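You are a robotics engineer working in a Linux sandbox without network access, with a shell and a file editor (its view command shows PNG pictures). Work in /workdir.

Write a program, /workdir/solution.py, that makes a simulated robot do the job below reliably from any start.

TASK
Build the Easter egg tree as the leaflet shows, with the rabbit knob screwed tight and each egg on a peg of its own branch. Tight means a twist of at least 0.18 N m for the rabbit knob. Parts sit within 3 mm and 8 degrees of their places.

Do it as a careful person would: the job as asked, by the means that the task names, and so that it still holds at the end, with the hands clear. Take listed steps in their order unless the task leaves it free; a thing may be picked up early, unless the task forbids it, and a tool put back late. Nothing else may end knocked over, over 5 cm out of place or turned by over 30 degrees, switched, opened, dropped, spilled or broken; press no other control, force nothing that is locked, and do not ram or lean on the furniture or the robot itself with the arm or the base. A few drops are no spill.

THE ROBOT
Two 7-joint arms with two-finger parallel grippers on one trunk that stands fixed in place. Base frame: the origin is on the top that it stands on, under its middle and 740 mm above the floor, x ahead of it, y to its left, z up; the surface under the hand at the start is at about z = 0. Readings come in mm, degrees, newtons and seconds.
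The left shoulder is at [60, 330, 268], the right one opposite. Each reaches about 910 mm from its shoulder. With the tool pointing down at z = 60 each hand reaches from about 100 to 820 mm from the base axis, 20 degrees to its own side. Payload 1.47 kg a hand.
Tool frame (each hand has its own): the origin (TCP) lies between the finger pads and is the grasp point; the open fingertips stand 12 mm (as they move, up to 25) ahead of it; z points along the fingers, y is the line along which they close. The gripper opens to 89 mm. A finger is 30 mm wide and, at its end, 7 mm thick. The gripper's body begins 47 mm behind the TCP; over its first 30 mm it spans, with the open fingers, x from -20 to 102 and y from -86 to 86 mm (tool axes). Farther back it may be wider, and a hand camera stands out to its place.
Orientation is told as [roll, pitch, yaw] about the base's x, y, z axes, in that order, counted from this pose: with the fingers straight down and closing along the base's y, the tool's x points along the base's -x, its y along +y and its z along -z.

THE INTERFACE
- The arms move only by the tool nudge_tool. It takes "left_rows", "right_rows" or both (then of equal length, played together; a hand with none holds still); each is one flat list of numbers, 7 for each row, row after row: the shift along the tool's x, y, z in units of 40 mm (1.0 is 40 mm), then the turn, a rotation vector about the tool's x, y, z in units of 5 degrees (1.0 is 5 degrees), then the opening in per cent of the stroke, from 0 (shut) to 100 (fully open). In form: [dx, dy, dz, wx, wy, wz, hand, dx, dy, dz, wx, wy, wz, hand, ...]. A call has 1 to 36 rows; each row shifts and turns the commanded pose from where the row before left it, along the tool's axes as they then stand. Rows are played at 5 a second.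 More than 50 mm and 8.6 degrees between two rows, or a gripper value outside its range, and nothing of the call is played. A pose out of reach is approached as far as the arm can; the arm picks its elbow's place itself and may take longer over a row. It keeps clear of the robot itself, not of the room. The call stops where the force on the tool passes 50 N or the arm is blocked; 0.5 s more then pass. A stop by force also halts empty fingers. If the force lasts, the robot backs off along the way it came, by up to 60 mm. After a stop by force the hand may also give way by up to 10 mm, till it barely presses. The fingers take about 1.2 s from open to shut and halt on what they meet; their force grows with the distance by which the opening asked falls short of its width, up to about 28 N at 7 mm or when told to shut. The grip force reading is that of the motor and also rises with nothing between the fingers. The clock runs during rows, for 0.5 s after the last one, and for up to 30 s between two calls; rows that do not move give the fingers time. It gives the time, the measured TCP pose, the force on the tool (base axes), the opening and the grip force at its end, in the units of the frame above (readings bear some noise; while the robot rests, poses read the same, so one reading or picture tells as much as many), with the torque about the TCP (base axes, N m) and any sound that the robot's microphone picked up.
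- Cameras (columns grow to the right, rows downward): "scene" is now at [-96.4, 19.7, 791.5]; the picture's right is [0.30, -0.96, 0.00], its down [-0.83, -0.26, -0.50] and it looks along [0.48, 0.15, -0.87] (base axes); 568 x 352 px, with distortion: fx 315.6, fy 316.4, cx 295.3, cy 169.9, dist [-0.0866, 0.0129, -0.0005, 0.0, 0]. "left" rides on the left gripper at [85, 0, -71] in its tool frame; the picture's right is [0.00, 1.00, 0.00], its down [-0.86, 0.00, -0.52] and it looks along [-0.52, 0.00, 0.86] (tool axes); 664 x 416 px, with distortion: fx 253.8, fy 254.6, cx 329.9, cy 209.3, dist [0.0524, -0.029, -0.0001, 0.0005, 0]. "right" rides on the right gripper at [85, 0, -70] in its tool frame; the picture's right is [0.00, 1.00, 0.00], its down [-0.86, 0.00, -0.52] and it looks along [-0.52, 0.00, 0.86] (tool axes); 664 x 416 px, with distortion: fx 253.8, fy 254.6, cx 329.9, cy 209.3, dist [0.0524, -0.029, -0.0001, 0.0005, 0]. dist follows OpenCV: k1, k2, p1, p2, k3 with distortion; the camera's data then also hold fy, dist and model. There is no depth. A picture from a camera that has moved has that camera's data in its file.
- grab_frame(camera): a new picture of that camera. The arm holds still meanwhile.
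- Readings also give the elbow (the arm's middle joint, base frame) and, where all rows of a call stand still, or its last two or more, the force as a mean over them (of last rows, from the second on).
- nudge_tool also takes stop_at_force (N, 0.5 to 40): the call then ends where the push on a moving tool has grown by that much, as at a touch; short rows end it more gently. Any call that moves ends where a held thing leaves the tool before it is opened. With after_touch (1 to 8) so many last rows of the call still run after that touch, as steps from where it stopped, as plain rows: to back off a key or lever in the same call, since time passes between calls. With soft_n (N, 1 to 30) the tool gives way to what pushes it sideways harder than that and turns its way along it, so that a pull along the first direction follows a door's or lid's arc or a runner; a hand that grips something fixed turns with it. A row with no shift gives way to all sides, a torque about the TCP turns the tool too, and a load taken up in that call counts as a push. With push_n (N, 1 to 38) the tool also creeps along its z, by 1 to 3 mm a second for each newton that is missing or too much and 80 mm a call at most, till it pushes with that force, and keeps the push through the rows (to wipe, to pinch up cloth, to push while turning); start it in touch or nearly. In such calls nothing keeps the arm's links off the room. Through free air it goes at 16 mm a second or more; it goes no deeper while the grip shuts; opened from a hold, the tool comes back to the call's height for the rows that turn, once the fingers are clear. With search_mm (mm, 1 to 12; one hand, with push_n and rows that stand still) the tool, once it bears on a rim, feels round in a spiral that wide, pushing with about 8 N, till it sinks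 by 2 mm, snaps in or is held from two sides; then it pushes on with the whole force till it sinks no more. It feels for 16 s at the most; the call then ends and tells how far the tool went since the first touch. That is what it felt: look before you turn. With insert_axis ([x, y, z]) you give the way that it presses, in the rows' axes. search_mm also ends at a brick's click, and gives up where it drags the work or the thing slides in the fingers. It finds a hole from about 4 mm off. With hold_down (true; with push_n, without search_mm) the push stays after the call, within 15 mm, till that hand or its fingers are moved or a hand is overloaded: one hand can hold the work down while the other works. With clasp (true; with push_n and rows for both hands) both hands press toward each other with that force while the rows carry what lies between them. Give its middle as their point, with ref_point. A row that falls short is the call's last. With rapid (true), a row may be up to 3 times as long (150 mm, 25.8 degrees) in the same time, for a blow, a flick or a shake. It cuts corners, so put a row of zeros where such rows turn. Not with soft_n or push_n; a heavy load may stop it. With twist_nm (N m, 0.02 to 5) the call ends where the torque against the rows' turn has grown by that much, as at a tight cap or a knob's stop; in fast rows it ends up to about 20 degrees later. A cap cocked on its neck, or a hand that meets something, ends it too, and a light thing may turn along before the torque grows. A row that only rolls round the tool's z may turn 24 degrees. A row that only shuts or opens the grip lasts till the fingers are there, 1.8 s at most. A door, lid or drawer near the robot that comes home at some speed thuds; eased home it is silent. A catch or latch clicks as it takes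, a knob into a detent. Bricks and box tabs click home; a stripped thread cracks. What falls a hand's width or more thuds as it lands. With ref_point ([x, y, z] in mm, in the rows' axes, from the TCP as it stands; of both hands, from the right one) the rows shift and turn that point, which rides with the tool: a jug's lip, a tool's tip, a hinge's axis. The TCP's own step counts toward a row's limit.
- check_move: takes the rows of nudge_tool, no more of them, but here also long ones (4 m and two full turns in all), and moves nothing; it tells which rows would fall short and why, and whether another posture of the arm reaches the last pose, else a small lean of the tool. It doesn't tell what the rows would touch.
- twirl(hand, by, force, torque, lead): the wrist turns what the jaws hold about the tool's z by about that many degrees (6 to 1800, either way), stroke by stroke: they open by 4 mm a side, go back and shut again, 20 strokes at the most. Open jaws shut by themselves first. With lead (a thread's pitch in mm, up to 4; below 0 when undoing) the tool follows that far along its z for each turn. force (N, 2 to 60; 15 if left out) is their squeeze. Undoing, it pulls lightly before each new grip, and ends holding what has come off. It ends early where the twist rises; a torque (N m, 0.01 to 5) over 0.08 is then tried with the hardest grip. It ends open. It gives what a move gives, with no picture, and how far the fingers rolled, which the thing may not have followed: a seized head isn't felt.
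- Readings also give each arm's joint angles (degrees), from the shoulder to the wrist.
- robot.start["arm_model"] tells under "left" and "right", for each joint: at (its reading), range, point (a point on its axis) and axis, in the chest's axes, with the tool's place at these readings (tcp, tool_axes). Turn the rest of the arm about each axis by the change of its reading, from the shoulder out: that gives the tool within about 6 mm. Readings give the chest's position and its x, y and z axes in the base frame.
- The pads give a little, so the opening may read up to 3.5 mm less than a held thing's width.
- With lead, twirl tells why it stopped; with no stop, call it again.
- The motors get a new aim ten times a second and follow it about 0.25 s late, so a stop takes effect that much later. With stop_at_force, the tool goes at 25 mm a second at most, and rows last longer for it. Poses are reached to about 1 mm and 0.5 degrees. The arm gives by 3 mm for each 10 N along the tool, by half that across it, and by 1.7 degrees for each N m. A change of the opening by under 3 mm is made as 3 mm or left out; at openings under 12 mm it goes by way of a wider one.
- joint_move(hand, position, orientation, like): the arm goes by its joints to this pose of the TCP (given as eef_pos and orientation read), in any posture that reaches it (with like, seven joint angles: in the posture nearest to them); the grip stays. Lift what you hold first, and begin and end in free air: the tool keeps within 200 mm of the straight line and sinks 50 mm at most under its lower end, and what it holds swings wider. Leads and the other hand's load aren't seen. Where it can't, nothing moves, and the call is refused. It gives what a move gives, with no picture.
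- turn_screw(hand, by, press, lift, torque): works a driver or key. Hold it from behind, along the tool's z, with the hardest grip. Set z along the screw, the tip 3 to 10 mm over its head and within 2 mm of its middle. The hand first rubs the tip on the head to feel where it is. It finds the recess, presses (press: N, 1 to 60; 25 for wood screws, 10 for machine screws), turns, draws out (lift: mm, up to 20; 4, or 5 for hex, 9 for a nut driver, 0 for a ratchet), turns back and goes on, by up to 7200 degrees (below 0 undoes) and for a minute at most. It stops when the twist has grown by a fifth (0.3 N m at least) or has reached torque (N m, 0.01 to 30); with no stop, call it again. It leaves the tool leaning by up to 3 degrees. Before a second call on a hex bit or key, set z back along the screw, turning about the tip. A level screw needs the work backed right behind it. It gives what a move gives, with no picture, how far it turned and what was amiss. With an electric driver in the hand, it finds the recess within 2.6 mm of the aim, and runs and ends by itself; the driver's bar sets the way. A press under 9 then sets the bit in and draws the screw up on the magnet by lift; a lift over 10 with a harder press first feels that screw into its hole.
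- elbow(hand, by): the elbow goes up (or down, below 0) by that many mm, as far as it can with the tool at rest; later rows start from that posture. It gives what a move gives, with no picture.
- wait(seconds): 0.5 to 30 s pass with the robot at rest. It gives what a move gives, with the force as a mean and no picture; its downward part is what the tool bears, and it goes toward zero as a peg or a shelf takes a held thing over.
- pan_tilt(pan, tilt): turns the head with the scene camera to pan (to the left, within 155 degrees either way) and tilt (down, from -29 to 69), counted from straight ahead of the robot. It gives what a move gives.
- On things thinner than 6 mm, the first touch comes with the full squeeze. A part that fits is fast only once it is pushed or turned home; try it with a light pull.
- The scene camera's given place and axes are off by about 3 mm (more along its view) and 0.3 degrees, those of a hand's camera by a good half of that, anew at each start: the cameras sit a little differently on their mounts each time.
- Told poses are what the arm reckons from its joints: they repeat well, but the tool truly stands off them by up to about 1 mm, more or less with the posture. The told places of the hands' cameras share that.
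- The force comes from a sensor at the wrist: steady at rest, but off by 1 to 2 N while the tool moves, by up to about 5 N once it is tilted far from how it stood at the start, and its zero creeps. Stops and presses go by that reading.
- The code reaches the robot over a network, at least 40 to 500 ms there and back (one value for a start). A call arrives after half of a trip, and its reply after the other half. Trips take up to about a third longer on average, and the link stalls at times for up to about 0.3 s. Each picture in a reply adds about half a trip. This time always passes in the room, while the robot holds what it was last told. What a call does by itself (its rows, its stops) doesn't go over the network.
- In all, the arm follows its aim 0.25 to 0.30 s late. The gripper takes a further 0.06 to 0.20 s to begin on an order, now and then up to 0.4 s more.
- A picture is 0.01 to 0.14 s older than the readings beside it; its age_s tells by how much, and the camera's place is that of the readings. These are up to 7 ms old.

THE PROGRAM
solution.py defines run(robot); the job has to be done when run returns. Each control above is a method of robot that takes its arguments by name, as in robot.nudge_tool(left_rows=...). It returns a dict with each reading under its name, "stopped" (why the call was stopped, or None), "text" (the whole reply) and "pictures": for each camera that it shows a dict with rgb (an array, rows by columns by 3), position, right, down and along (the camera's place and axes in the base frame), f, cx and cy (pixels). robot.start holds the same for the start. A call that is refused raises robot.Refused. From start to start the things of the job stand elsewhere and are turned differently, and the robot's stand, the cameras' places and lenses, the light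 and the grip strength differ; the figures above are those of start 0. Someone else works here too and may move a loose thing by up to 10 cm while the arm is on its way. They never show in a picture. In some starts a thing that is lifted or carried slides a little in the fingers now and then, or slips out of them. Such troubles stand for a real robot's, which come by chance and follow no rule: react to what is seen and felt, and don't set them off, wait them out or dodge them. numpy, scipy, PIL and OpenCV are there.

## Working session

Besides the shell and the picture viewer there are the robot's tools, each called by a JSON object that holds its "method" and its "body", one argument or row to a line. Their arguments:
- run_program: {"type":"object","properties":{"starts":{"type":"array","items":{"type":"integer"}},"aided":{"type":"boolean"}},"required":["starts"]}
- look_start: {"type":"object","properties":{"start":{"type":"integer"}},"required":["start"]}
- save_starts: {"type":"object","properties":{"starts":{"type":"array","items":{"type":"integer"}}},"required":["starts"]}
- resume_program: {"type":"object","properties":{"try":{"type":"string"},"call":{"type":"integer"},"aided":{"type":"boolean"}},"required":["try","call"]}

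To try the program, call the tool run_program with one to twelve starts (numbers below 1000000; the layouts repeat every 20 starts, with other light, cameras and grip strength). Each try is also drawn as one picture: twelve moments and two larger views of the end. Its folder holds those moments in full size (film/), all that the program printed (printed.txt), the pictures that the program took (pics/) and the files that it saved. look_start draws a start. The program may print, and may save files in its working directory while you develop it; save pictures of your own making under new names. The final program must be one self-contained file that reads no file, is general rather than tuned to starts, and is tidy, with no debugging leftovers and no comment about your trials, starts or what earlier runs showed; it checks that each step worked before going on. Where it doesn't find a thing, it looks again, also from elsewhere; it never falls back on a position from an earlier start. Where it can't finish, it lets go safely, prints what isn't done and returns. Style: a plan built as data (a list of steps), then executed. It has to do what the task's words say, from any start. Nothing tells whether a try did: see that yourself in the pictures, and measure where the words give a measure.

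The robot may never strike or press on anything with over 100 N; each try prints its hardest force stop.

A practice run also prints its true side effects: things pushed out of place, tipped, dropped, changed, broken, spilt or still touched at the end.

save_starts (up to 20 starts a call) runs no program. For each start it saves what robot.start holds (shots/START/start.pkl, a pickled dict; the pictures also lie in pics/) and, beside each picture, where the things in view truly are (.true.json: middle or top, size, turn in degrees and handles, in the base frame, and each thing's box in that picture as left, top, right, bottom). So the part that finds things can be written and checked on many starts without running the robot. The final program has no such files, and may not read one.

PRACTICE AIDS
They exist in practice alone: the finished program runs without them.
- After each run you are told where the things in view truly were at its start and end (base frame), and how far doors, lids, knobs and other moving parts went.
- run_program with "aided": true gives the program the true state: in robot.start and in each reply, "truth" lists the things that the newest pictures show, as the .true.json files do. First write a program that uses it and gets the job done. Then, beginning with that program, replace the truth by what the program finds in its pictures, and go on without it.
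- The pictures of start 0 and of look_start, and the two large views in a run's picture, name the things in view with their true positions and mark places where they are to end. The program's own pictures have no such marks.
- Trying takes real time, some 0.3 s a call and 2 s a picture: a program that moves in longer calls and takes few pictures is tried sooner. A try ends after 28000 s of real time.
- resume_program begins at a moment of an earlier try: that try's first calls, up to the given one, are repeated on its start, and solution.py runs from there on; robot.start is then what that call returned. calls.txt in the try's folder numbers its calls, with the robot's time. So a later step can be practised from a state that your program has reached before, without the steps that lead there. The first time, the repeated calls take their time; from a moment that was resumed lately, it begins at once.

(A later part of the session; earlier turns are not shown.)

```bash
cd /workdir; ls; ls dev; cat dev/build.sh; cat dev/p0_head.py dev/p1_geom.py dev/p2_parts.py
```

```text
dev
pics
runs
shots
solution.py
start0
base.py
build.sh
e1.py
e2.py
e3.py
lib.py
mo.py
p0_head.py
p1_geom.py
p2_parts.py
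p3_view.py
p4_hand.py
t_cal.py
t_cal2.py
t_col.py
t_col2.py
t_fing.py
t_fing2.py
t_kin.py
tools.py
vt.py
cd /workdir/dev; cat p[0-9]*.py > lib.py
"""Builds the Easter egg tree: threads the branches and beads on the post, screws the
rabbit knob on and sets the eggs on their pegs.

Lengths are in mm, angles in degrees, forces in N. A pose is a 4 x 4 matrix in the base
frame. A part's own frame lies in the middle of its underside, with z up.
"""
import copy
import itertools
import math
from collections import namedtuple

import cv2
import numpy as np
from scipy.spatial.transform import Rotation

# ---------------------------------------------------------------- geometry

X, Y, Z = np.eye(3)
DOWN = np.diag([-1.0, 1.0, -1.0])


def pose(position=(0, 0, 0), axes=None):
    T = np.eye(4)
    T[:3, 3] = position
    if axes is not None:
        T[:3, :3] = axes
    return T


def turn(vector):
    """The rotation matrix of a rotation vector in degrees."""
    return Rotation.from_rotvec(np.asarray(vector, float), degrees=True).as_matrix()


def turn_between(a, b):
    """The rotation vector, in base axes, that takes the axes of pose a to those of pose b."""
    return Rotation.from_matrix(b[:3, :3] @ a[:3, :3].T).as_rotvec(degrees=True)


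def shifted(T, by):
    return pose(T[:3, 3] + by, T[:3, :3])


def inverse(T):
    return pose(-T[:3, :3].T @ T[:3, 3], T[:3, :3].T)


def apply(T, points):
    return np.asarray(points, float) @ T[:3, :3].T + T[:3, 3]


def unit(v):
    return v / np.maximum(np.linalg.norm(v, axis=-1, keepdims=True), 1e-9)


def angle(a, b):
    return math.degrees(math.acos(np.clip(unit(a) @ unit(b), -1, 1)))


def heading(v):
    return math.degrees(math.atan2(v[1], v[0]))


def flat_distance(a, b):
    return float(np.linalg.norm(a[:2, 3] - b[:2, 3]))


def lathe(profile, at=(0, 0)):
    """Points on a body of revolution, from (radius, height) pairs."""
    a = np.linspace(0, 2 * math.pi, 48, endpoint=False)
    return np.concatenate([np.c_[at[0] + r * np.cos(a), at[1] + r * np.sin(a), np.full(48, z)]
                           for r, z in profile])


def slab(half_x, half_y, heights, corner=0.0):
    """Points on the rims of a rectangular slab with rounded corners."""
    a = np.radians(np.linspace(0, 90, 5))
    quarter = np.r_[np.c_[half_x - corner + corner * np.cos(a), half_y - corner + corner * np.sin(a)],
                    [(x, half_y) for x in np.arange(0, half_x - corner, 12)],
                    [(half_x, y) for y in np.arange(0, half_y - corner, 12)]]
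    rim = np.concatenate([quarter * s for s in ((1, 1), (-1, 1), (-1, -1), (1, -1))])
    return np.concatenate([np.c_[rim, np.full(len(rim), z)] for z in heights])


def box(low, high):
    """A box as (pose of its middle, half sizes)."""
    low, high = np.asarray(low, float), np.asarray(high, float)
    return pose((low + high) / 2), np.abs(high - low) / 2


def moved_boxes(T, boxes):
    return [(T @ middle, half) for middle, half in boxes]


# ---------------------------------------------------------------- the parts

# A convex piece of a part, whose outline can be looked for. Pieces with a tone are
# searched from afar by their colour; sharp ones are then measured by their edges.
Piece = namedtuple("Piece", "points tone sharp depth", defaults=(None, True, 6.0))
Shape = namedtuple("Shape", "family tone width middle pieces boxes balls")

BRANCH_THICKNESS, PEG_TOP, BEAD_HEIGHT = 15.0, 25.0, 34.0
PLATE_TOP, COLLAR_TOP, POST_TOP, STUD_TOP = 24.0, 36.0, 197.0, 209.0
BRANCH_LENGTHS = {"longest branch": 260.0, "long branch": 218.0, "short branch": 170.0,
                  "shortest branch": 130.0}
EGG_COLOURS = ("pink", "blue", "yellow", "purple")
EGG_PROFILE = [(11.0, 0), (14.0, 3.5), (16.5, 8), (18.3, 13.5), (19.0, 20), (18.3, 27), (16.5, 33.5), (13.5, 40),
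               (9.5, 45.5), (5.0, 48.8), (0.0, 50)]
KNOB_PROFILE = [(12.0, 0), (16.0, 6), (16.0, 20), (12.0, 29), (6.0, 33)]


def peg_reach(kind):
    return BRANCH_LENGTHS[kind] / 2 - 15.0


def peg_piece(x):
    return Piece(lathe([(3.0, BRANCH_THICKNESS), (3.0, PEG_TOP - 1), (2.0, PEG_TOP)], (x, 0)))


def branch_shape(kind):
    half, reach = BRANCH_LENGTHS[kind] / 2, peg_reach(kind)
    pieces = [Piece(slab(half, 14, (0, BRANCH_THICKNESS), 6), "green", False, 12),
              Piece(slab(half, 14, (BRANCH_THICKNESS,), 6)), Piece(slab(7.5, 7.5, (BRANCH_THICKNESS,))),
              peg_piece(reach), peg_piece(-reach)]
    balls = [(x, y, 7.5, 8.5) for x in np.linspace(7 - half, half - 7, int(half / 5)) for y in (-6.5, 6.5)]
    balls += [(x, 0, PEG_TOP - 4, 4.5) for x in (-reach, reach)]
    return Shape("branch", "green", 28.0, 7.5, pieces, [box((-half, -14, 0), (half, 14, BRANCH_THICKNESS))],
                 np.array(balls))


def egg_shape(colour):
    return Shape("egg", colour, 38.0, 22.0, [Piece(lathe(EGG_PROFILE), colour, True, 15)],
                 [box((-18, -18, 0), (18, 18, 49))], np.array([(0, 0, 19.5, 19.5), (0, 0, 35, 15)]))


def bead_shape():
    pieces = [Piece(lathe([(16, 0), (16, BEAD_HEIGHT)]), "wood", True, 5), Piece(lathe([(10.5, BEAD_HEIGHT)]))]
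    balls = [(x, y, z, 10.5) for x in (-5.5, 5.5) for y in (-5.5, 5.5) for z in (8, 17, 26)]
    return Shape("bead", "wood", 32.0, 17.0, pieces, [box((-16, -16, 0), (16, 16, BEAD_HEIGHT))], np.array(balls))


def knob_shape():
    return Shape("knob", "white", 31.0, 15.0, [Piece(lathe(KNOB_PROFILE), "white", True, 12)],
                 [box((-16, -16, 0), (16, 16, 33)), box((-12, -12, 33), (12, 12, 59))],
                 np.array([(0, 0, 15, 17), (0, 0, 38, 12), (0, 0, 47, 14)]))


def foot_shape():
    post = np.r_[slab(7, 7, np.arange(COLLAR_TOP, POST_TOP - 4, 12)), slab(7, 7, (POST_TOP - 5,)),
                 slab(4.5, 4.5, (POST_TOP,))]
    pieces = [Piece(slab(95, 65, (0, PLATE_TOP), 1), "white", False, 30), Piece(slab(95, 65, (PLATE_TOP,), 1)),
              Piece(post), Piece(lathe([(3, POST_TOP), (3, STUD_TOP - 1), (2.2, STUD_TOP)]))]
    balls = [(x, y, 12, 14) for x in np.linspace(-84, 84, 11) for y in np.linspace(-54, 54, 8)]
    balls += [(0, 0, 22, 21)] + [(0, 0, z, 9) for z in np.linspace(44, STUD_TOP - 8, 20)]
    boxes = [box((-95, -65, 0), (95, 65, PLATE_TOP)), box((-19, -19, PLATE_TOP), (19, 19, COLLAR_TOP)),
             box((-7, -7, COLLAR_TOP), (7, 7, POST_TOP))]
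    return Shape("foot", "white", 130.0, 12.0, pieces, boxes, np.array(balls))


SHAPES = {**{kind: branch_shape(kind) for kind in BRANCH_LENGTHS},
          **{colour + " egg": egg_shape(colour) for colour in EGG_COLOURS},
          "bead": bead_shape(), "rabbit knob": knob_shape(), "foot": foot_shape()}
```

```bash
cd /workdir; cat dev/p3_view.py dev/p4_hand.py
```

```text
# ---------------------------------------------------------------- pictures

# Colours as (log red/green, log blue/green), counted from the table's colour.
TONES = {"table": (0.0, 0.0), "white": (-0.165, 0.09), "wood": (0.0, -0.16), "green": (-0.37, -0.17),
         "pink": (0.27, 0.29), "blue": (-0.56, 0.39), "yellow": (-0.05, -0.78), "purple": (0.06, 0.59)}


class View:
    """A picture with its camera's pose, and the boxes that may hide things in it."""

    def __init__(self, picture, correction=np.eye(4), table_tone=None):
        u, _, vt = np.linalg.svd(np.array([picture["right"], picture["down"], picture["along"]], float).T)
        self.told = pose(picture["position"], u @ vt)
        self.camera = self.told @ correction
        self.focal = np.array([picture["f"], picture.get("fy", picture["f"])], float)
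        self.centre = np.array([picture["cx"], picture["cy"]], float)
        self.lens = np.array(picture.get("dist", np.zeros(5)), float)
        self.rgb = np.asarray(picture["rgb"], np.float32)
        self.smooth = cv2.GaussianBlur(self.rgb, (0, 0), 0.6)
        logs = np.log(cv2.GaussianBlur(self.rgb, (0, 0), 0.9) + 4)
        self.chroma = logs[..., [0, 2]] - logs[..., [1]]
        self.light = logs[..., 1]
        self.size = np.array(self.rgb.shape[1::-1])
        self.table_tone = table_tone
        self.screens = []
        self.tool = None
        self.maps = {}

    @property
    def eye(self):
        return self.camera[:3, 3]

    def seen_from(self, frame):
        """The same view, with all poses counted from that frame."""
        other = copy.copy(self)
        other.camera = inverse(frame) @ self.camera
        other.screens = moved_boxes(inverse(frame), self.screens)
        return other

    def local(self, points):
        return (np.asarray(points, float) - self.eye) @ self.camera[:3, :3]

    def project(self, points):
        c = self.local(points)
        x, y = np.moveaxis(c[..., :2] / np.maximum(c[..., 2:], 1e-3), -1, 0)
        k1, k2, p1, p2, k3 = self.lens
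        r2 = np.minimum(x * x + y * y, 3.0)
        gain = 1 + r2 * (k1 + r2 * (k2 + r2 * k3))
        bent = np.stack([x * gain + 2 * p1 * x * y + p2 * (r2 + 2 * x * x),
                         y * gain + p1 * (r2 + 2 * y * y) + 2 * p2 * x * y], -1)
        return bent * self.focal + self.centre

    def rays(self, pixels):
        plain = ((np.asarray(pixels, float) - self.centre) / self.focal).reshape(-1, 1, 2)
        straight = cv2.undistortPoints(plain, np.eye(3), self.lens).reshape(-1, 2)
        return unit(np.c_[straight, np.ones(len(straight))] @ self.camera[:3, :3].T)

    def on_level(self, pixels, height):
        """Where the rays through these pixels meet a level plane."""
        rays = self.rays(pixels)
        return self.eye + rays * (height - self.eye[2]) / np.minimum(rays[:, 2:], -1e-3)

    def shows(self, points, boxes=(), margin=3):
        """Which of the points lie in the picture with no box before them."""
        pixels = self.project(points)
        clear = ((pixels >= margin) & (pixels <= self.size - 1 - margin)).all(1) & (self.local(points)[:, 2] > 15)
        boxes = [*self.screens, *boxes]
        if boxes and clear.any():
            clear[clear] = ~crosses(points[clear], self.eye, boxes)
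        return clear

    def tone(self, name):
        """How surely each pixel has that colour, from 0 to 1."""
        if not self.maps:
            self.maps.update(classify(self.chroma - self.table_tone, self.light))
        return self.maps[name]

    def sample(self, image, pixels, mode=cv2.INTER_LINEAR):
        pixels = pixels.astype(np.float32)
        grid = pixels if pixels.ndim == 3 else pixels[None]
        values = cv2.remap(image, grid[..., 0], grid[..., 1], mode, borderMode=cv2.BORDER_REPLICATE)
        return values if pixels.ndim == 3 else values[0]


def classify(chroma, light):
    """Soft maps of the colours. Each colour may be paler or deeper than its entry in TONES."""
    white = np.array(TONES["white"], np.float32)
    offset = (chroma - white).astype(np.float32)
    misses = {}
    for name, tone in TONES.items():
        axis = np.array(tone, np.float32) - white
        if name == "white":
            misses[name] = np.linalg.norm(offset, axis=-1)
            continue
        share = np.clip(offset @ axis / (axis @ axis), *{"table": (0.55, 1.4), "wood": (0.75, 1.7)}.get(name, (0.65, 1.8)))
        misses[name] = np.linalg.norm(offset - share[..., None] * axis, axis=-1)
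    least = np.min(list(misses.values()), axis=0)
    odds = {name: np.exp((least - miss) / 0.012) for name, miss in misses.items()}
    scale = np.clip((light - 2.9) / 0.4, 0, 1) / sum(odds.values())
    return {name: (value * scale).astype(np.float32) for name, value in odds.items()}


def crosses(points, eye, boxes):
    """Whether the line from each point to the eye runs through any of the boxes."""
    frames = np.array([middle for middle, _ in boxes])
    halves = np.array([half for _, half in boxes])[:, None]
    start = (points - frames[:, None, :3, 3]) @ frames[:, :3, :3]
    way = (eye - frames[:, None, :3, 3]) @ frames[:, :3, :3] - start
    way = np.where(np.abs(way) < 1e-6, 1e-6, way)
    a, b = (-halves - start) / way, (halves - start) / way
    enter = np.maximum(np.minimum(a, b).max(-1), 0)
    leave = np.minimum(np.maximum(a, b).min(-1), 1)
    return ((leave - enter) * np.linalg.norm(way, axis=-1) > 0.5).any(0)


# ---------------------------------------------------------------- fitting a shape to its edges

Match = namedtuple("Match", "view points pixels normals weights")
Fit = namedtuple("Fit", "pose support count spread")


def outline(view, points):
    """Points some three pixels apart on the outline of a convex piece, with its outward normals."""
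    local = view.local(points)
    ahead = local[:, 2] > 15
    if ahead.sum() < 3:
        return np.zeros((0, 3)), np.zeros((0, 2))
    points, local = points[ahead], local[ahead]
    hull = cv2.convexHull((1000 * local[:, :2] / local[:, 2:]).astype(np.float32), returnPoints=False).ravel()
    hull = np.r_[hull, hull[0]]
    run = np.r_[0, np.cumsum(np.linalg.norm(np.diff(unit(local[hull]), axis=0), axis=1))]
    marks = np.arange(0.5, max(8, run[-1] * view.focal[0] / 3), 1.0)
    marks *= run[-1] / (marks[-1] + 0.5)
    side = np.clip(np.searchsorted(run, marks) - 1, 0, len(hull) - 2)
    a, b = points[hull[side]], points[hull[side + 1]]
    on_line = a + (b - a) * ((marks - run[side]) / np.maximum(run[side + 1] - run[side], 1e-9))[:, None]
    along = unit(view.project(on_line + 0.01 * (b - a)) - view.project(on_line))
    return on_line, np.c_[along[:, 1], -along[:, 0]]


def colour_edges(view, pixels, normals, image, reach, inward):
    """Along each normal, the place where the colour ends."""
    steps = np.arange(-min(reach, inward), reach + 0.1, 0.5)
    profile = view.sample(image, pixels[:, None] + steps[:, None] * normals[:, None]) - 0.5
    total = np.cumsum(profile, axis=1)
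    best = total.argmax(1)
    inside = total.max(1) - np.minimum(total.min(1, where=np.arange(len(steps)) <= best[:, None], initial=0), 0)
    outside = total.max(1) - total[:, -1]
    return steps[best] + 0.25, np.clip(np.maximum(np.minimum(inside, 2 * outside + 0.3), 0.3 * outside / len(steps)), 0, 1)


def sharp_edges(view, pixels, normals, reach):
    """Along each normal, the nearest strong change of colour, to a fraction of a pixel."""
    steps = np.arange(-reach - 1, reach + 1.1, 0.5)
    line = pixels[:, None] + steps[:, None] * normals[:, None]
    across = (normals[:, ::-1] * (1, -1))[:, None]
    profile = sum(view.sample(view.smooth, line + k * across, cv2.INTER_CUBIC) for k in (-1, 0, 1)) / 3
    slope = np.linalg.norm(profile[:, 2:] - profile[:, :-2], axis=-1)
    before, here, after = slope[:, :-2], slope[:, 1:-1], slope[:, 2:]
    places = steps[2:-2]
    merit = np.where((here >= before) & (here > after), here, 0) * np.exp(-0.5 * (places / reach) ** 2)
    pick = np.arange(len(pixels)), merit.argmax(1)
    fine = 0.25 * (before[pick] - after[pick]) / np.minimum(before[pick] - 2 * here[pick] + after[pick], -1e-6)
    return places[pick[1]] + np.clip(fine, -0.25, 0.25), np.clip((merit[pick] - 3) / 12, 0, 1)


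def match_piece(view, T, piece, boxes, reach):
    points, normals = outline(view, apply(T, piece.points))
    keep = view.shows(points, boxes) if len(points) else np.zeros(0, bool)
    if not keep.any():
        return None
    points, normals = points[keep], normals[keep]
    pixels = view.project(points)
    if reach > 3:
        inward = max(2.0, piece.depth * view.focal[0] / np.linalg.norm(points.mean(0) - view.eye))
        offsets, weights = colour_edges(view, pixels, normals, view.tone(piece.tone), reach, inward)
    else:
        offsets, weights = sharp_edges(view, pixels, normals, reach)
    return Match(view, apply(inverse(T), points), pixels + offsets[:, None] * normals, normals, weights)


def settle(T, start, matches, sigma, pivot, scale):
    """Moves pose T onto the matched edges; sigma is how far it may stray from start (3 shifts, 3 turns)."""
    for _ in range(4):
        middle = apply(T, pivot)
        rows, misses, weights = [], [], []
        for m in matches:
            points = apply(T, m.points)
            local = m.view.local(points)
            pull = m.normals * m.view.focal / local[:, 2:]
            pull = np.c_[pull, -(pull * local[:, :2]).sum(1) / local[:, 2]] @ m.view.camera[:3, :3].T
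            rows.append(np.c_[pull, np.radians(np.cross(points - middle, pull))])
            misses.append(((m.pixels - m.view.project(points)) * m.normals).sum(1))
            weights.append(m.weights)
        rows, misses, weights = np.concatenate(rows) * sigma, np.concatenate(misses), np.concatenate(weights)
        trust = weights / (1 + (misses / scale) ** 2) / (2 * scale) ** 2
        strayed = np.r_[middle - apply(start, pivot), turn_between(start, T)] / np.maximum(sigma, 1e-3)
        spread = np.linalg.inv(rows.T @ (rows * trust[:, None]) + np.eye(6))
        step = sigma * (spread @ (rows.T @ (trust * misses) - strayed * (sigma > 0)))
        T = pose(middle + step[:3], turn(step[3:])) @ pose(-middle) @ T
    support = float(np.mean((weights > 0.15) & (np.abs(misses) < 2 * scale)))
    return Fit(T, support, len(misses), sigma * np.sqrt(np.diag(spread)))


def fit(T, pieces, views, sigma, own_boxes=(), other_boxes=(), pivot=(0, 0, 0), reaches=(10, 5, 2.5, 1.5, 1.5)):
    """The pose near T at which the pieces' outlines lie on the edges in the views."""
    start, result = T, Fit(T, 0.0, 0, np.full(6, np.inf))
    for reach in reaches:
        boxes = [*other_boxes, *moved_boxes(result.pose, [(middle, half - 0.6) for middle, half in own_boxes])]
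        matches = [match_piece(view, result.pose, piece, boxes, reach) for view in views for piece in pieces
                   if (piece.tone if reach > 3 else piece.sharp)]
        matches = [m for m in matches if m is not None]
        if matches:
            result = settle(result.pose, start, matches, np.asarray(sigma, float), np.asarray(pivot, float),
                            max(0.35, reach / 4))
    return result


# ---------------------------------------------------------------- the gripper

FULL_OPENING = 88.8


def fingertip(opening):
    """How far the fingertips stand ahead of the TCP; they swing on 55 mm links."""
    return 12 + 55 * (math.sqrt(1 - (0.645 - (FULL_OPENING - opening) / 110) ** 2) - 0.764)


def finger_boxes(opening, margin=0.0):
    """Fingers and their links, in the tool's frame."""
    half, tip = opening / 2, fingertip(opening)
    spans = [((-15, half, tip - 40), (15, half + 7, tip)), ((-12, half, tip - 42), (12, half + 12.5, tip - 8)),
             ((-13, min(half - 3, 14), -50), (13, half + 16, tip - 36 - 0.09 * opening)),
             ((-8, half, -62 - 0.25 * opening), (8, min(half + 50, 87), tip - 50 - 0.05 * opening))]
    boxes = [box(np.multiply(low, (1, side, 1)), np.multiply(high, (1, side, 1)))
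             for low, high in spans for side in (-1, 1)]
    return [(middle, half_size + margin) for middle, half_size in boxes]


BODY_BOXES = [box((-21, -52, -62), (21, 52, -47)), box((-26, -52, -90), (26, 52, -62)),
              box((-38, -50, -190), (38, 50, -90)), box((-57, -16, -113), (-30, 16, -79))]
CAMERA_BOXES = [(pose((93, 0, -82), turn((0, -31, 0))), np.array([14.0, 15.0, 13.0])),
                (pose((60, 0, -104), turn((0, -31, 0))), np.array([30.0, 6.0, 6.0]))]

# Straight edges of the fully open finger that stand out against the room, as the hand's camera sees them.
FINGER_EDGES = [((-15.0, 44.4, -12.0), (-15.0, 44.4, 9.0)), ((-12.0, 44.4, 12.0), (11.0, 44.4, 12.0)),
                ((15.0, 51.4, 10.5), (15.0, 51.4, 5.0)), ((15.0, 46.7, 12.0), (15.0, 50.0, 12.0)),
                ((15.0, 51.4, -2.0), (15.0, 51.4, -20.0))]


def match_fingers(view, T, opening, reach):
    """The dark-to-light steps near the edges of the open fingers, with the tool at pose T."""
    points, normals = [], []
    for side, (a, b) in itertools.product((-1, 1), FINGER_EDGES):
        line = (np.linspace(a, b, 4 + int(math.dist(a, b) / 2)) + (0, (opening - FULL_OPENING) / 2, 0)) * (1, side, 1)
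        ends = view.project(apply(T, [line[0], line[-1], (0, 47 * side, 2)]))
        normal = unit(ends[1] - ends[0])[::-1] * (1, -1)
        points.append(line)
        normals.append(np.tile(normal * np.sign(normal @ (ends[0] - ends[2])), (len(line), 1)))
    points, normals = np.concatenate(points), np.concatenate(normals)
    pixels = view.project(apply(T, points))
    if reach > 3:
        dark = np.median(view.sample(view.light, view.project(apply(T, [(x, y, 0) for x in (-6, 0, 6) for y in (-44, 44)]))))
        offsets, weights = colour_edges(view, pixels, normals, np.clip((dark + 0.75 - view.light) / 0.6, 0, 1), reach, 9)
    else:
        offsets, weights = sharp_edges(view, pixels, normals, reach)
    return Match(view, points, pixels + offsets[:, None] * normals, normals, weights)


def calibrate(view, tool, opening):
    """The step from the told pose of a hand's camera to its true one, found from the open fingers."""
    sigma = np.array([1.3, 1.3, 1.3, 0.12, 0.12, 0.12])
    found, pivot = Fit(tool, 0.0, 0, None), apply(inverse(tool), view.eye)
    for reach in (12, 8, 5, 2.5, 1.5, 1.5):
        found = settle(found.pose, tool, [match_fingers(view, found.pose, opening, reach)], sigma, pivot,
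                       max(0.35, reach / 4))
    return inverse(view.told) @ tool @ inverse(found.pose) @ view.camera, found
```

```bash
cd /workdir; cat dev/base.py dev/mo.py dev/tools.py dev/t_kin.py dev/vt.py dev/t_cal2.py; cat solution.py | tail -60
```

```text
import math
import numpy as np
import cv2
from scipy.spatial.transform import Rotation as Rot

R0 = np.diag([-1.0, 1.0, -1.0])

def rot_of(rpy):
    return Rot.from_euler("xyz", rpy, degrees=True).as_matrix() @ R0

def rpy_of(R):
    return Rot.from_matrix(R @ R0.T).as_euler("xyz", degrees=True)

def unit(v):
    v = np.asarray(v, float)
    return v / np.linalg.norm(v)

class Cam:
    def __init__(s, p):
        s.rgb = p.get("rgb")
        s.pos = np.array(p["position"], float)
        M = np.array([p["right"], p["down"], p["along"]], float)
        u, _, vt = np.linalg.svd(M)
        s.R = u @ vt
        s.K = np.array([[p["f"], 0, p["cx"]], [0, p.get("fy", p["f"]), p["cy"]], [0, 0, 1.0]])
        s.dist = np.array(p.get("dist", np.zeros(5)), float)
    def project(s, P):
        P = np.asarray(P, float)
        c = (P - s.pos) @ s.R.T
        z = np.maximum(c[..., 2], 1e-6)
        x, y = c[..., 0] / z, c[..., 1] / z
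        k1, k2, p1, p2, k3 = s.dist
        r2 = np.minimum(x * x + y * y, 3.0)
        g = 1 + r2 * (k1 + r2 * (k2 + r2 * k3))
        xd = x * g + 2 * p1 * x * y + p2 * (r2 + 2 * x * x)
        yd = y * g + p1 * (r2 + 2 * y * y) + 2 * p2 * x * y
        return np.stack([s.K[0, 0] * xd + s.K[0, 2], s.K[1, 1] * yd + s.K[1, 2]], -1)
    def rays(s, uv):
        uv = np.asarray(uv, float)
        n = cv2.undistortPointsIter(uv.reshape(-1, 1, 2), s.K, s.dist, None, None, (3, 30, 1e-9)).reshape(-1, 2)
        d = np.c_[n, np.ones(len(n))] @ s.R
        return (d / np.linalg.norm(d, axis=1, keepdims=True)).reshape(uv.shape[:-1] + (3,))
    def on_plane(s, uv, z):
        d = s.rays(uv)
        return s.pos + d * ((z - s.pos[2]) / d[..., 2:3])

class Arm:
    def __init__(s, robot, side):
        s.robot, s.side = robot, side
        s.take(robot.start)
        s.grip = 100
    def take(s, r):
        s.r = r
        s.p = np.array(r[s.side + "_eef_pos"], float)
        s.R = rot_of(r[s.side + "_orientation"])
    def rows(s, poses, step=40.0, turn=8.0, grip=None):
        g = s.grip if grip is None else grip
        out = []
        p, R = s.p, s.R
        for q, Q in poses:
            q = np.asarray(q, float)
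            rv = Rot.from_matrix(R.T @ Q).as_rotvec(degrees=True)
            n = max(1, math.ceil(np.linalg.norm(q - p) / step), math.ceil(np.linalg.norm(rv) / turn))
            d = (q - p) / n
            dR = Rot.from_rotvec(rv / n, degrees=True).as_matrix()
            for i in range(n):
                out.append([*(R.T @ d / 40), *(rv / n / 5), g])
                R = R @ dR
            p, R = q, Q
        return out
    def play(s, rows, **kw):
        for i in range(0, len(rows), 36):
            r = s.robot.nudge_tool(**{s.side + "_rows": [float(v) for row in rows[i:i + 36] for v in row]}, **kw)
            s.take(r)
            if r["stopped"]:
                print("stopped:", r["stopped"])
                break
        return r
    def go(s, p, R=None, **kw):
        R = s.R if R is None else R
        r = s.play(s.rows([(p, R)], **{k: kw.pop(k) for k in ("step", "turn") if k in kw}), **kw)
        print(s.side, "go", np.round(p, 1), "err", np.round(s.p - p, 2), np.round(Rot.from_matrix(s.R @ R.T).as_rotvec(degrees=True), 2), r[s.side + "_joint angles"], "t", r["t"])
        return r
    def cam_to(s, eye, R):
        return s.go(np.asarray(eye, float) - R @ np.array([85, 0, -71.0]), R)
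    def look(s):
        return s.robot.grab_frame(camera=s.side)
import json, pickle, glob, sys
from PIL import Image
from base import *
def load(png):
    d = json.load(open(png[:-4] + ".json")); d["rgb"] = np.array(Image.open(png).convert("RGB")); return Cam(d)
def sheet(files, out, cols=2, rot=180, scale=1):
    ims=[(Image.open(f).convert('RGB') if isinstance(f,str) else Image.fromarray(f)) for f in files]
    ims=[im.rotate(rot) for im in ims]
    ims=[im.resize((int(im.width*scale),int(im.height*scale)),Image.LANCZOS) for im in ims]
    w=max(i.width for i in ims);h=max(i.height for i in ims)
    W=Image.new('RGB',(w*cols,h*((len(ims)+cols-1)//cols)))
    for j,im in enumerate(ims): W.paste(im,((j%cols)*w,(j//cols)*h))
    W.save(out)
def tri(obs):
    A=np.zeros((3,3));b=np.zeros(3)
    for c,uv in obs:
        d=c.rays(np.array([uv],float))[0];M=np.eye(3)-np.outer(d,d);A+=M;b+=M@c.pos
    P=np.linalg.solve(A,b)
    return P,[np.round(c.project(P)-uv,1) for c,uv in obs]
def rect(c,o,u,v,W,H,res):
    xs,ys=np.meshgrid(np.arange(0,W,res),np.arange(0,H,res))
    P=np.asarray(o)+xs[...,None]*np.asarray(u)+ys[...,None]*np.asarray(v)
    uv=c.project(P).astype(np.float32)
    return cv2.remap(c.rgb,uv[...,0],uv[...,1],cv2.INTER_CUBIC)
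def grid(im,x0,y0,res,step=10,flipy=True):
    im=np.ascontiguousarray(im.copy());H,W=im.shape[:2]
    for x in np.arange(math.ceil(x0/step)*step,x0+W*res,step):
        px=int(round((x-x0)/res));cv2.line(im,(px,0),(px,8),(255,0,0),1);cv2.putText(im,'%g'%x,(px-8,20),0,.35,(255,0,0),1)
        for y in np.arange(math.floor(y0/step)*step,y0-H*res,-step):
            py=int(round((y0-y)/res));cv2.circle(im,(px,py),1,(255,0,0),-1)
    for y in np.arange(math.floor(y0/step)*step,y0-H*res,-step):
        py=int(round((y0-y)/res));cv2.line(im,(0,py),(8,py),(255,0,0),1);cv2.putText(im,'%g'%y,(10,py+4),0,.35,(255,0,0),1)
    return im
def plane(c,o,u,v,x0,x1,y0,y1,res,step=10):
    o,u,v=map(lambda a:np.asarray(a,float),(o,u,v))
    return grid(rect(c,o+u*x0+v*y1,u,-v,x1-x0,y1-y0,res),x0,y1,res,step)
from tools import *
np.set_printoptions(suppress=True,precision=1,linewidth=160)
class Chain:
    def __init__(s, m, chest):
        s.at=np.array(m['at']);s.pt=np.array(m['point'])+chest;s.ax=np.array(m['axis']);s.ax/=np.linalg.norm(s.ax,axis=1,keepdims=True)
        s.tcp=np.array(m['tcp'])+chest;s.R=np.array(m['tool_axes']).T
        s.lo,s.hi=np.array(m['range']).T
    def fk(s,q):
        R=np.eye(3);t=np.zeros(3);P=[];A=[]
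        for i in range(7):
            P.append(R@s.pt[i]+t);A.append(R@s.ax[i])
            Q=Rot.from_rotvec(s.ax[i]*math.radians(q[i]-s.at[i])).as_matrix()
            t=t+R@(s.pt[i]-Q@s.pt[i]);R=R@Q
        return R@s.tcp+t,R@s.R,np.array(P),np.array(A)
    def follow(s,q,p1,R1,n=60,W=np.ones(7)):
        p0,R0_,_,_=s.fk(q);q=np.array(q,float)
        rv=Rot.from_matrix(R1@R0_.T).as_rotvec()
        for k in range(1,n+3):
            a=min(1,k/n);pt=p0+(p1-p0)*a;Rt=Rot.from_rotvec(rv*a).as_matrix()@R0_
            p,R,P,A=s.fk(q)
            J=np.vstack([np.cross(A,p-P).T/1000,A.T])*W
            e=np.r_[(pt-p)/1000,Rot.from_matrix(Rt@R.T).as_rotvec()]
            q+=np.degrees(W*(J.T@np.linalg.solve(J@J.T+1e-6*np.eye(6),e)))
        return q
st=pickle.load(open('../shots/0/start.pkl','rb'))
L=Chain(st['arm_model']['left'],np.array(st['chest position']));Rr=Chain(st['arm_model']['right'],np.array(st['chest position']))
p,R,P,A=L.fk(np.zeros(7));print(p,R,P,A)
p,R,P,A=Rr.fk(np.zeros(7));print(p,R,P,A)
T=[(L,[44.9,-17.8,0,110.1,0.1,87.7,-135],[32.2,-18.1,10.2,110.1,3.3,87.8,-48.3]),
(L,[61.4,-31.1,-23.6,121.7,-12,87.3,-138.6],[60.9,-44.5,-12.1,128.1,-8.6,95.7,-128.7]),
(L,[60.9,-44.5,-12.1,128.1,-8.6,95.7,-128.7],[53.9,-44.0,-35.7,132.0,-43.0,56.5,-145.5]),
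(L,[53.9,-44.0,-35.7,132.0,-43.0,56.5,-145.5],[59.0,-30.2,-26.4,127.1,-38.6,54.4,-131.9]),
(L,[63.2,-12.1,-19.0,113.6,-34.2,55.7,-122.1],[49.2,-44.2,-40.2,146.4,-50.7,42.8,-140.4]),
(L,[61.4,-31.1,-23.6,121.7,-12,87.3,-138.6],[63.5,-6.1,-36.6,121.6,-3.8,63.4,-157.2]),
(L,[109.4,-104.7,-30.1,139.2,-46.0,137.5,-99.3],[65.0,-102.9,-71.2,167.2,-74.4,106.9,-131.8]),
(Rr,[82.3,-29.5,-48.5,120.3,-22.0,80.9,-138.7],[78.1,-34.6,-43.9,153.7,-28.4,56.3,-123.5]),
(Rr,[78.1,-34.6,-43.9,153.7,-28.4,56.3,-123.5],[96.4,-5.3,-69.7,148.3,-8.7,33.9,-146.1])]
for c,a,b in T:
    p,R,_,_=c.fk(b);print(p,rpy_of(R),c.follow(a,p,R)-b)
import json,pickle,glob,sys,time
from PIL import Image
from lib import *
import tools
from tools import sheet, rot_of
np.set_printoptions(suppress=True,precision=2,linewidth=180)
def pic(png):
    d=json.load(open(png[:-4]+'.json'));d['rgb']=np.array(Image.open(png).convert('RGB'));return d
def toolpose(st,s): return pose(st[s+'_eef_pos'],rot_of(st[s+'_orientation']))
def draw(view,items,S=3,crop=None,gamma=.8):
    im=cv2.resize((255*(view.rgb/255)**gamma).astype(np.uint8),None,fx=S,fy=S,interpolation=cv2.INTER_CUBIC);allp=[]
    for T,pieces,boxes in items:
        for p in pieces:
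            pts,n=outline(view,apply(T,p.points))
            if not len(pts): continue
            ok=view.shows(pts,[(m,h-.6) for m,h in moved_boxes(T,boxes)])
            for (u,v) in view.project(pts[ok]):
                cv2.circle(im,(int(((u+.5)*S-.5)*16),int(((v+.5)*S-.5)*16)),12,(255,0,0) if p.sharp else (0,0,255),-1,cv2.LINE_AA,4);allp.append((u,v))
    if crop and allp:
        c=np.clip(((np.min(allp,0)+np.max(allp,0))/2).astype(int),crop//2,view.size-crop//2);im=im[(c[1]-crop//2)*S:(c[1]+crop//2)*S,(c[0]-crop//2)*S:(c[0]+crop//2)*S]
    return im
from vt import *
import lib
from scipy.optimize import least_squares
def edges_of(g):
    xf,xn,yi,yo,tip,yo2=g
    return [((xf,yi,-12.0),(xf,yi,9.0)),((-12.0,yi,tip),(11.0,yi,tip)),((xn,yo,10.5),(xn,yo,5.0)),((xn,46.7,tip),(xn,50.0,tip)),((xn,yo2,-2.0),(xn,yo2,-20.0))]
V=[]
for i in range(20):
    st=pickle.load(open(f'../shots/{i}/start.pkl','rb'))
    for s in ('left','right'): V.append((View(st['pictures'][s]),toolpose(st,s),st[s+'_gripper_width']))
def ev(g):
    lib.FINGER_EDGES[:]=edges_of(g);rows=[];res=[];sup=[]
    for v,T,w in V:
        C,f=calibrate(v,T,w)
        m=match_fingers(v,f.pose,w,2.0);r=((m.pixels-v.project(apply(f.pose,m.points)))*m.normals).sum(1)
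        n=np.cumsum([0]+[4+int(math.dist(a,b)/2) for a,b in lib.FINGER_EDGES]*2)
        res.append([np.median(r[a:b]) for a,b in zip(n,n[1:])]);M=inverse(T)@v.told@C;rows.append(M[:3,3]);sup.append(f.support)
    res=np.array(res);return np.mean(rows,0),np.std(rows,0),np.median(np.r_[res[:,:5],res[:,5:]],0),res.std(0),np.min(sup)
g=np.array([-15,15,44.4,51.4,12,51.4])
def pred(g,cam):
    a=math.radians(31.17);v=copy.copy(V[0][0]);v.camera=pose(cam,np.array([[0,1,0],[-math.cos(a),0,-math.sin(a)],[-math.sin(a),0,math.cos(a)]]).T)
    return [v.project(np.array(e)) for e in edges_of(g)],v
for it in range(3):
    m,sd,r,rs,sup=ev(g);print(g,m,sd,r,rs,sup)
    P,v=pred(g,m*[1,0,1]);tg=[]
    for p,ri in zip(P,r):
        n=unit(p[1]-p[0])[::-1]*(1,-1);n*=np.sign(n@(p[0]-v.project(np.array([0,47,2.]))));tg.append((p.mean(0)+n*ri,n))
    def f(x):
        Q,_=pred(np.r_[x[:2],44.4,x[2:]],[85.3,0,-70.9]);out=[]
        for q,(t,n) in zip(Q,tg):
            nn=unit(q[1]-q[0])[::-1]*(1,-1);out.append(nn@(t-q[0]))
        return out
    x=least_squares(f,g[[0,1,3,4,5]]).x;g=np.r_[x[:2],44.4,x[2:]]
print(g,ev(g))
for n,w in (('039',88.8),('042',61.9),('045',44.0),('033',30.8),('049',17.9)):
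    v=View(pic(f'../runs/006_start0/pics/{n}_left.png'));T=v.told@inverse(inverse(V[0][1])@V[0][0].told)
    C,f=calibrate(v,T@pose([0,0,fingertip(w)-12]),w);print(w,(inverse(T)@v.told@C)[:3,3],f.support)
        s.grip = 100
    def take(s, r):
        s.r = r
        s.p = np.array(r[s.side + "_eef_pos"], float)
        s.R = rot_of(r[s.side + "_orientation"])
    def rows(s, poses, step=40.0, turn=8.0, grip=None):
        g = s.grip if grip is None else grip
        out = []
        p, R = s.p, s.R
        for q, Q in poses:
            q = np.asarray(q, float)
            rv = Rot.from_matrix(R.T @ Q).as_rotvec(degrees=True)
            n = max(1, math.ceil(np.linalg.norm(q - p) / step), math.ceil(np.linalg.norm(rv) / turn))
            d = (q - p) / n
            dR = Rot.from_rotvec(rv / n, degrees=True).as_matrix()
            for i in range(n):
                out.append([*(R.T @ d / 40), *(rv / n / 5), g])
                R = R @ dR
            p, R = q, Q
        return out
    def play(s, rows, **kw):
        for i in range(0, len(rows), 36):
            r = s.robot.nudge_tool(**{s.side + "_rows": [float(v) for row in rows[i:i + 36] for v in row]}, **kw)
            s.take(r)
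            if r["stopped"]:
                print("stopped:", r["stopped"])
                break
        return r
    def go(s, p, R=None, **kw):
        R = s.R if R is None else R
        r = s.play(s.rows([(p, R)], **{k: kw.pop(k) for k in ("step", "turn") if k in kw}), **kw)
        print(s.side, "go", np.round(p, 1), "err", np.round(s.p - p, 2), np.round(Rot.from_matrix(s.R @ R.T).as_rotvec(degrees=True), 2), r[s.side + "_joint angles"], "t", r["t"])
        return r
    def cam_to(s, eye, R):
        return s.go(np.asarray(eye, float) - R @ np.array([85, 0, -71.0]), R)
    def look(s):
        return s.robot.grab_frame(camera=s.side)

def run(robot):
    L = Arm(robot, "left"); Rr = Arm(robot, "right")
    D = lambda yaw: rot_of([0, 0, yaw])
    np.set_printoptions(suppress=True, precision=2, linewidth=150)
    p0 = L.p.copy(); cmd = p0.copy()
    for d in ([0,0,0],[0,0,0],[0,0,20],[0,0,0],[0,0,0],[.3,0,0],[.3,0,0],[.3,0,0],[0,.3,0],[0,.3,0],[0,-1,0],[0,0,-1],[0,0,-5],[0,0,-5],[0,0,-20],[0,0,-20],[20,0,0],[0,0,0],[-20,0,0],[0,0,0]):
        r = L.play([[*(np.array(d)/40),0,0,0,100]])
        cmd += R0 @ np.array(d, float)
        print(d, "err", L.p - cmd, r["left_orientation"], r["left_force"], r["t"])
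    r = robot.wait(seconds=1); L.take(r); print("wait", L.p - cmd, r["left_orientation"], r["left_force"], r["t"])
    r = robot.check_move(left_rows=[0,0,7,0,0,0,100, 5,0,0,0,0,18,100, 3,0,0,0,0,0,100]); print(r)
    r = robot.check_move(left_rows=[0,0,1,0,0,0,100]); print({k:v for k,v in r.items() if k!="truth"})
    r = robot.joint_move(hand="left", position=[330, 60, 380], orientation=[0,0,0], like=[45,0,0,110,0,80,-135]); L.take(r); print(r["text"])
    # photograph the left gripper with the right camera, from its side
    R = rot_of([0, -59, 90])
    r = robot.joint_move(hand="right", position=[330, -170, 440], orientation=[0,-59,90]); Rr.take(r); print(r["text"])
    Rr.look()
    L.grip = 35; r = L.play([[0,0,0,0,0,0,35]]); print(r["left_gripper_width"], r["t"]); Rr.look(); L.look()
    L.go(L.p, D(90)); Rr.look()
    L.grip = 100; r = L.play([[0,0,0,0,0,0,100]]); print(r["left_gripper_width"], r["t"]); Rr.look(); L.look()
    for g in (70, 50, 20, 0):
        L.grip = g; r = L.play([[0,0,0,0,0,0,g]]); print(g, r["left_gripper_width"], r["left_grasp_force"], r["t"]); Rr.look(); L.look()
```

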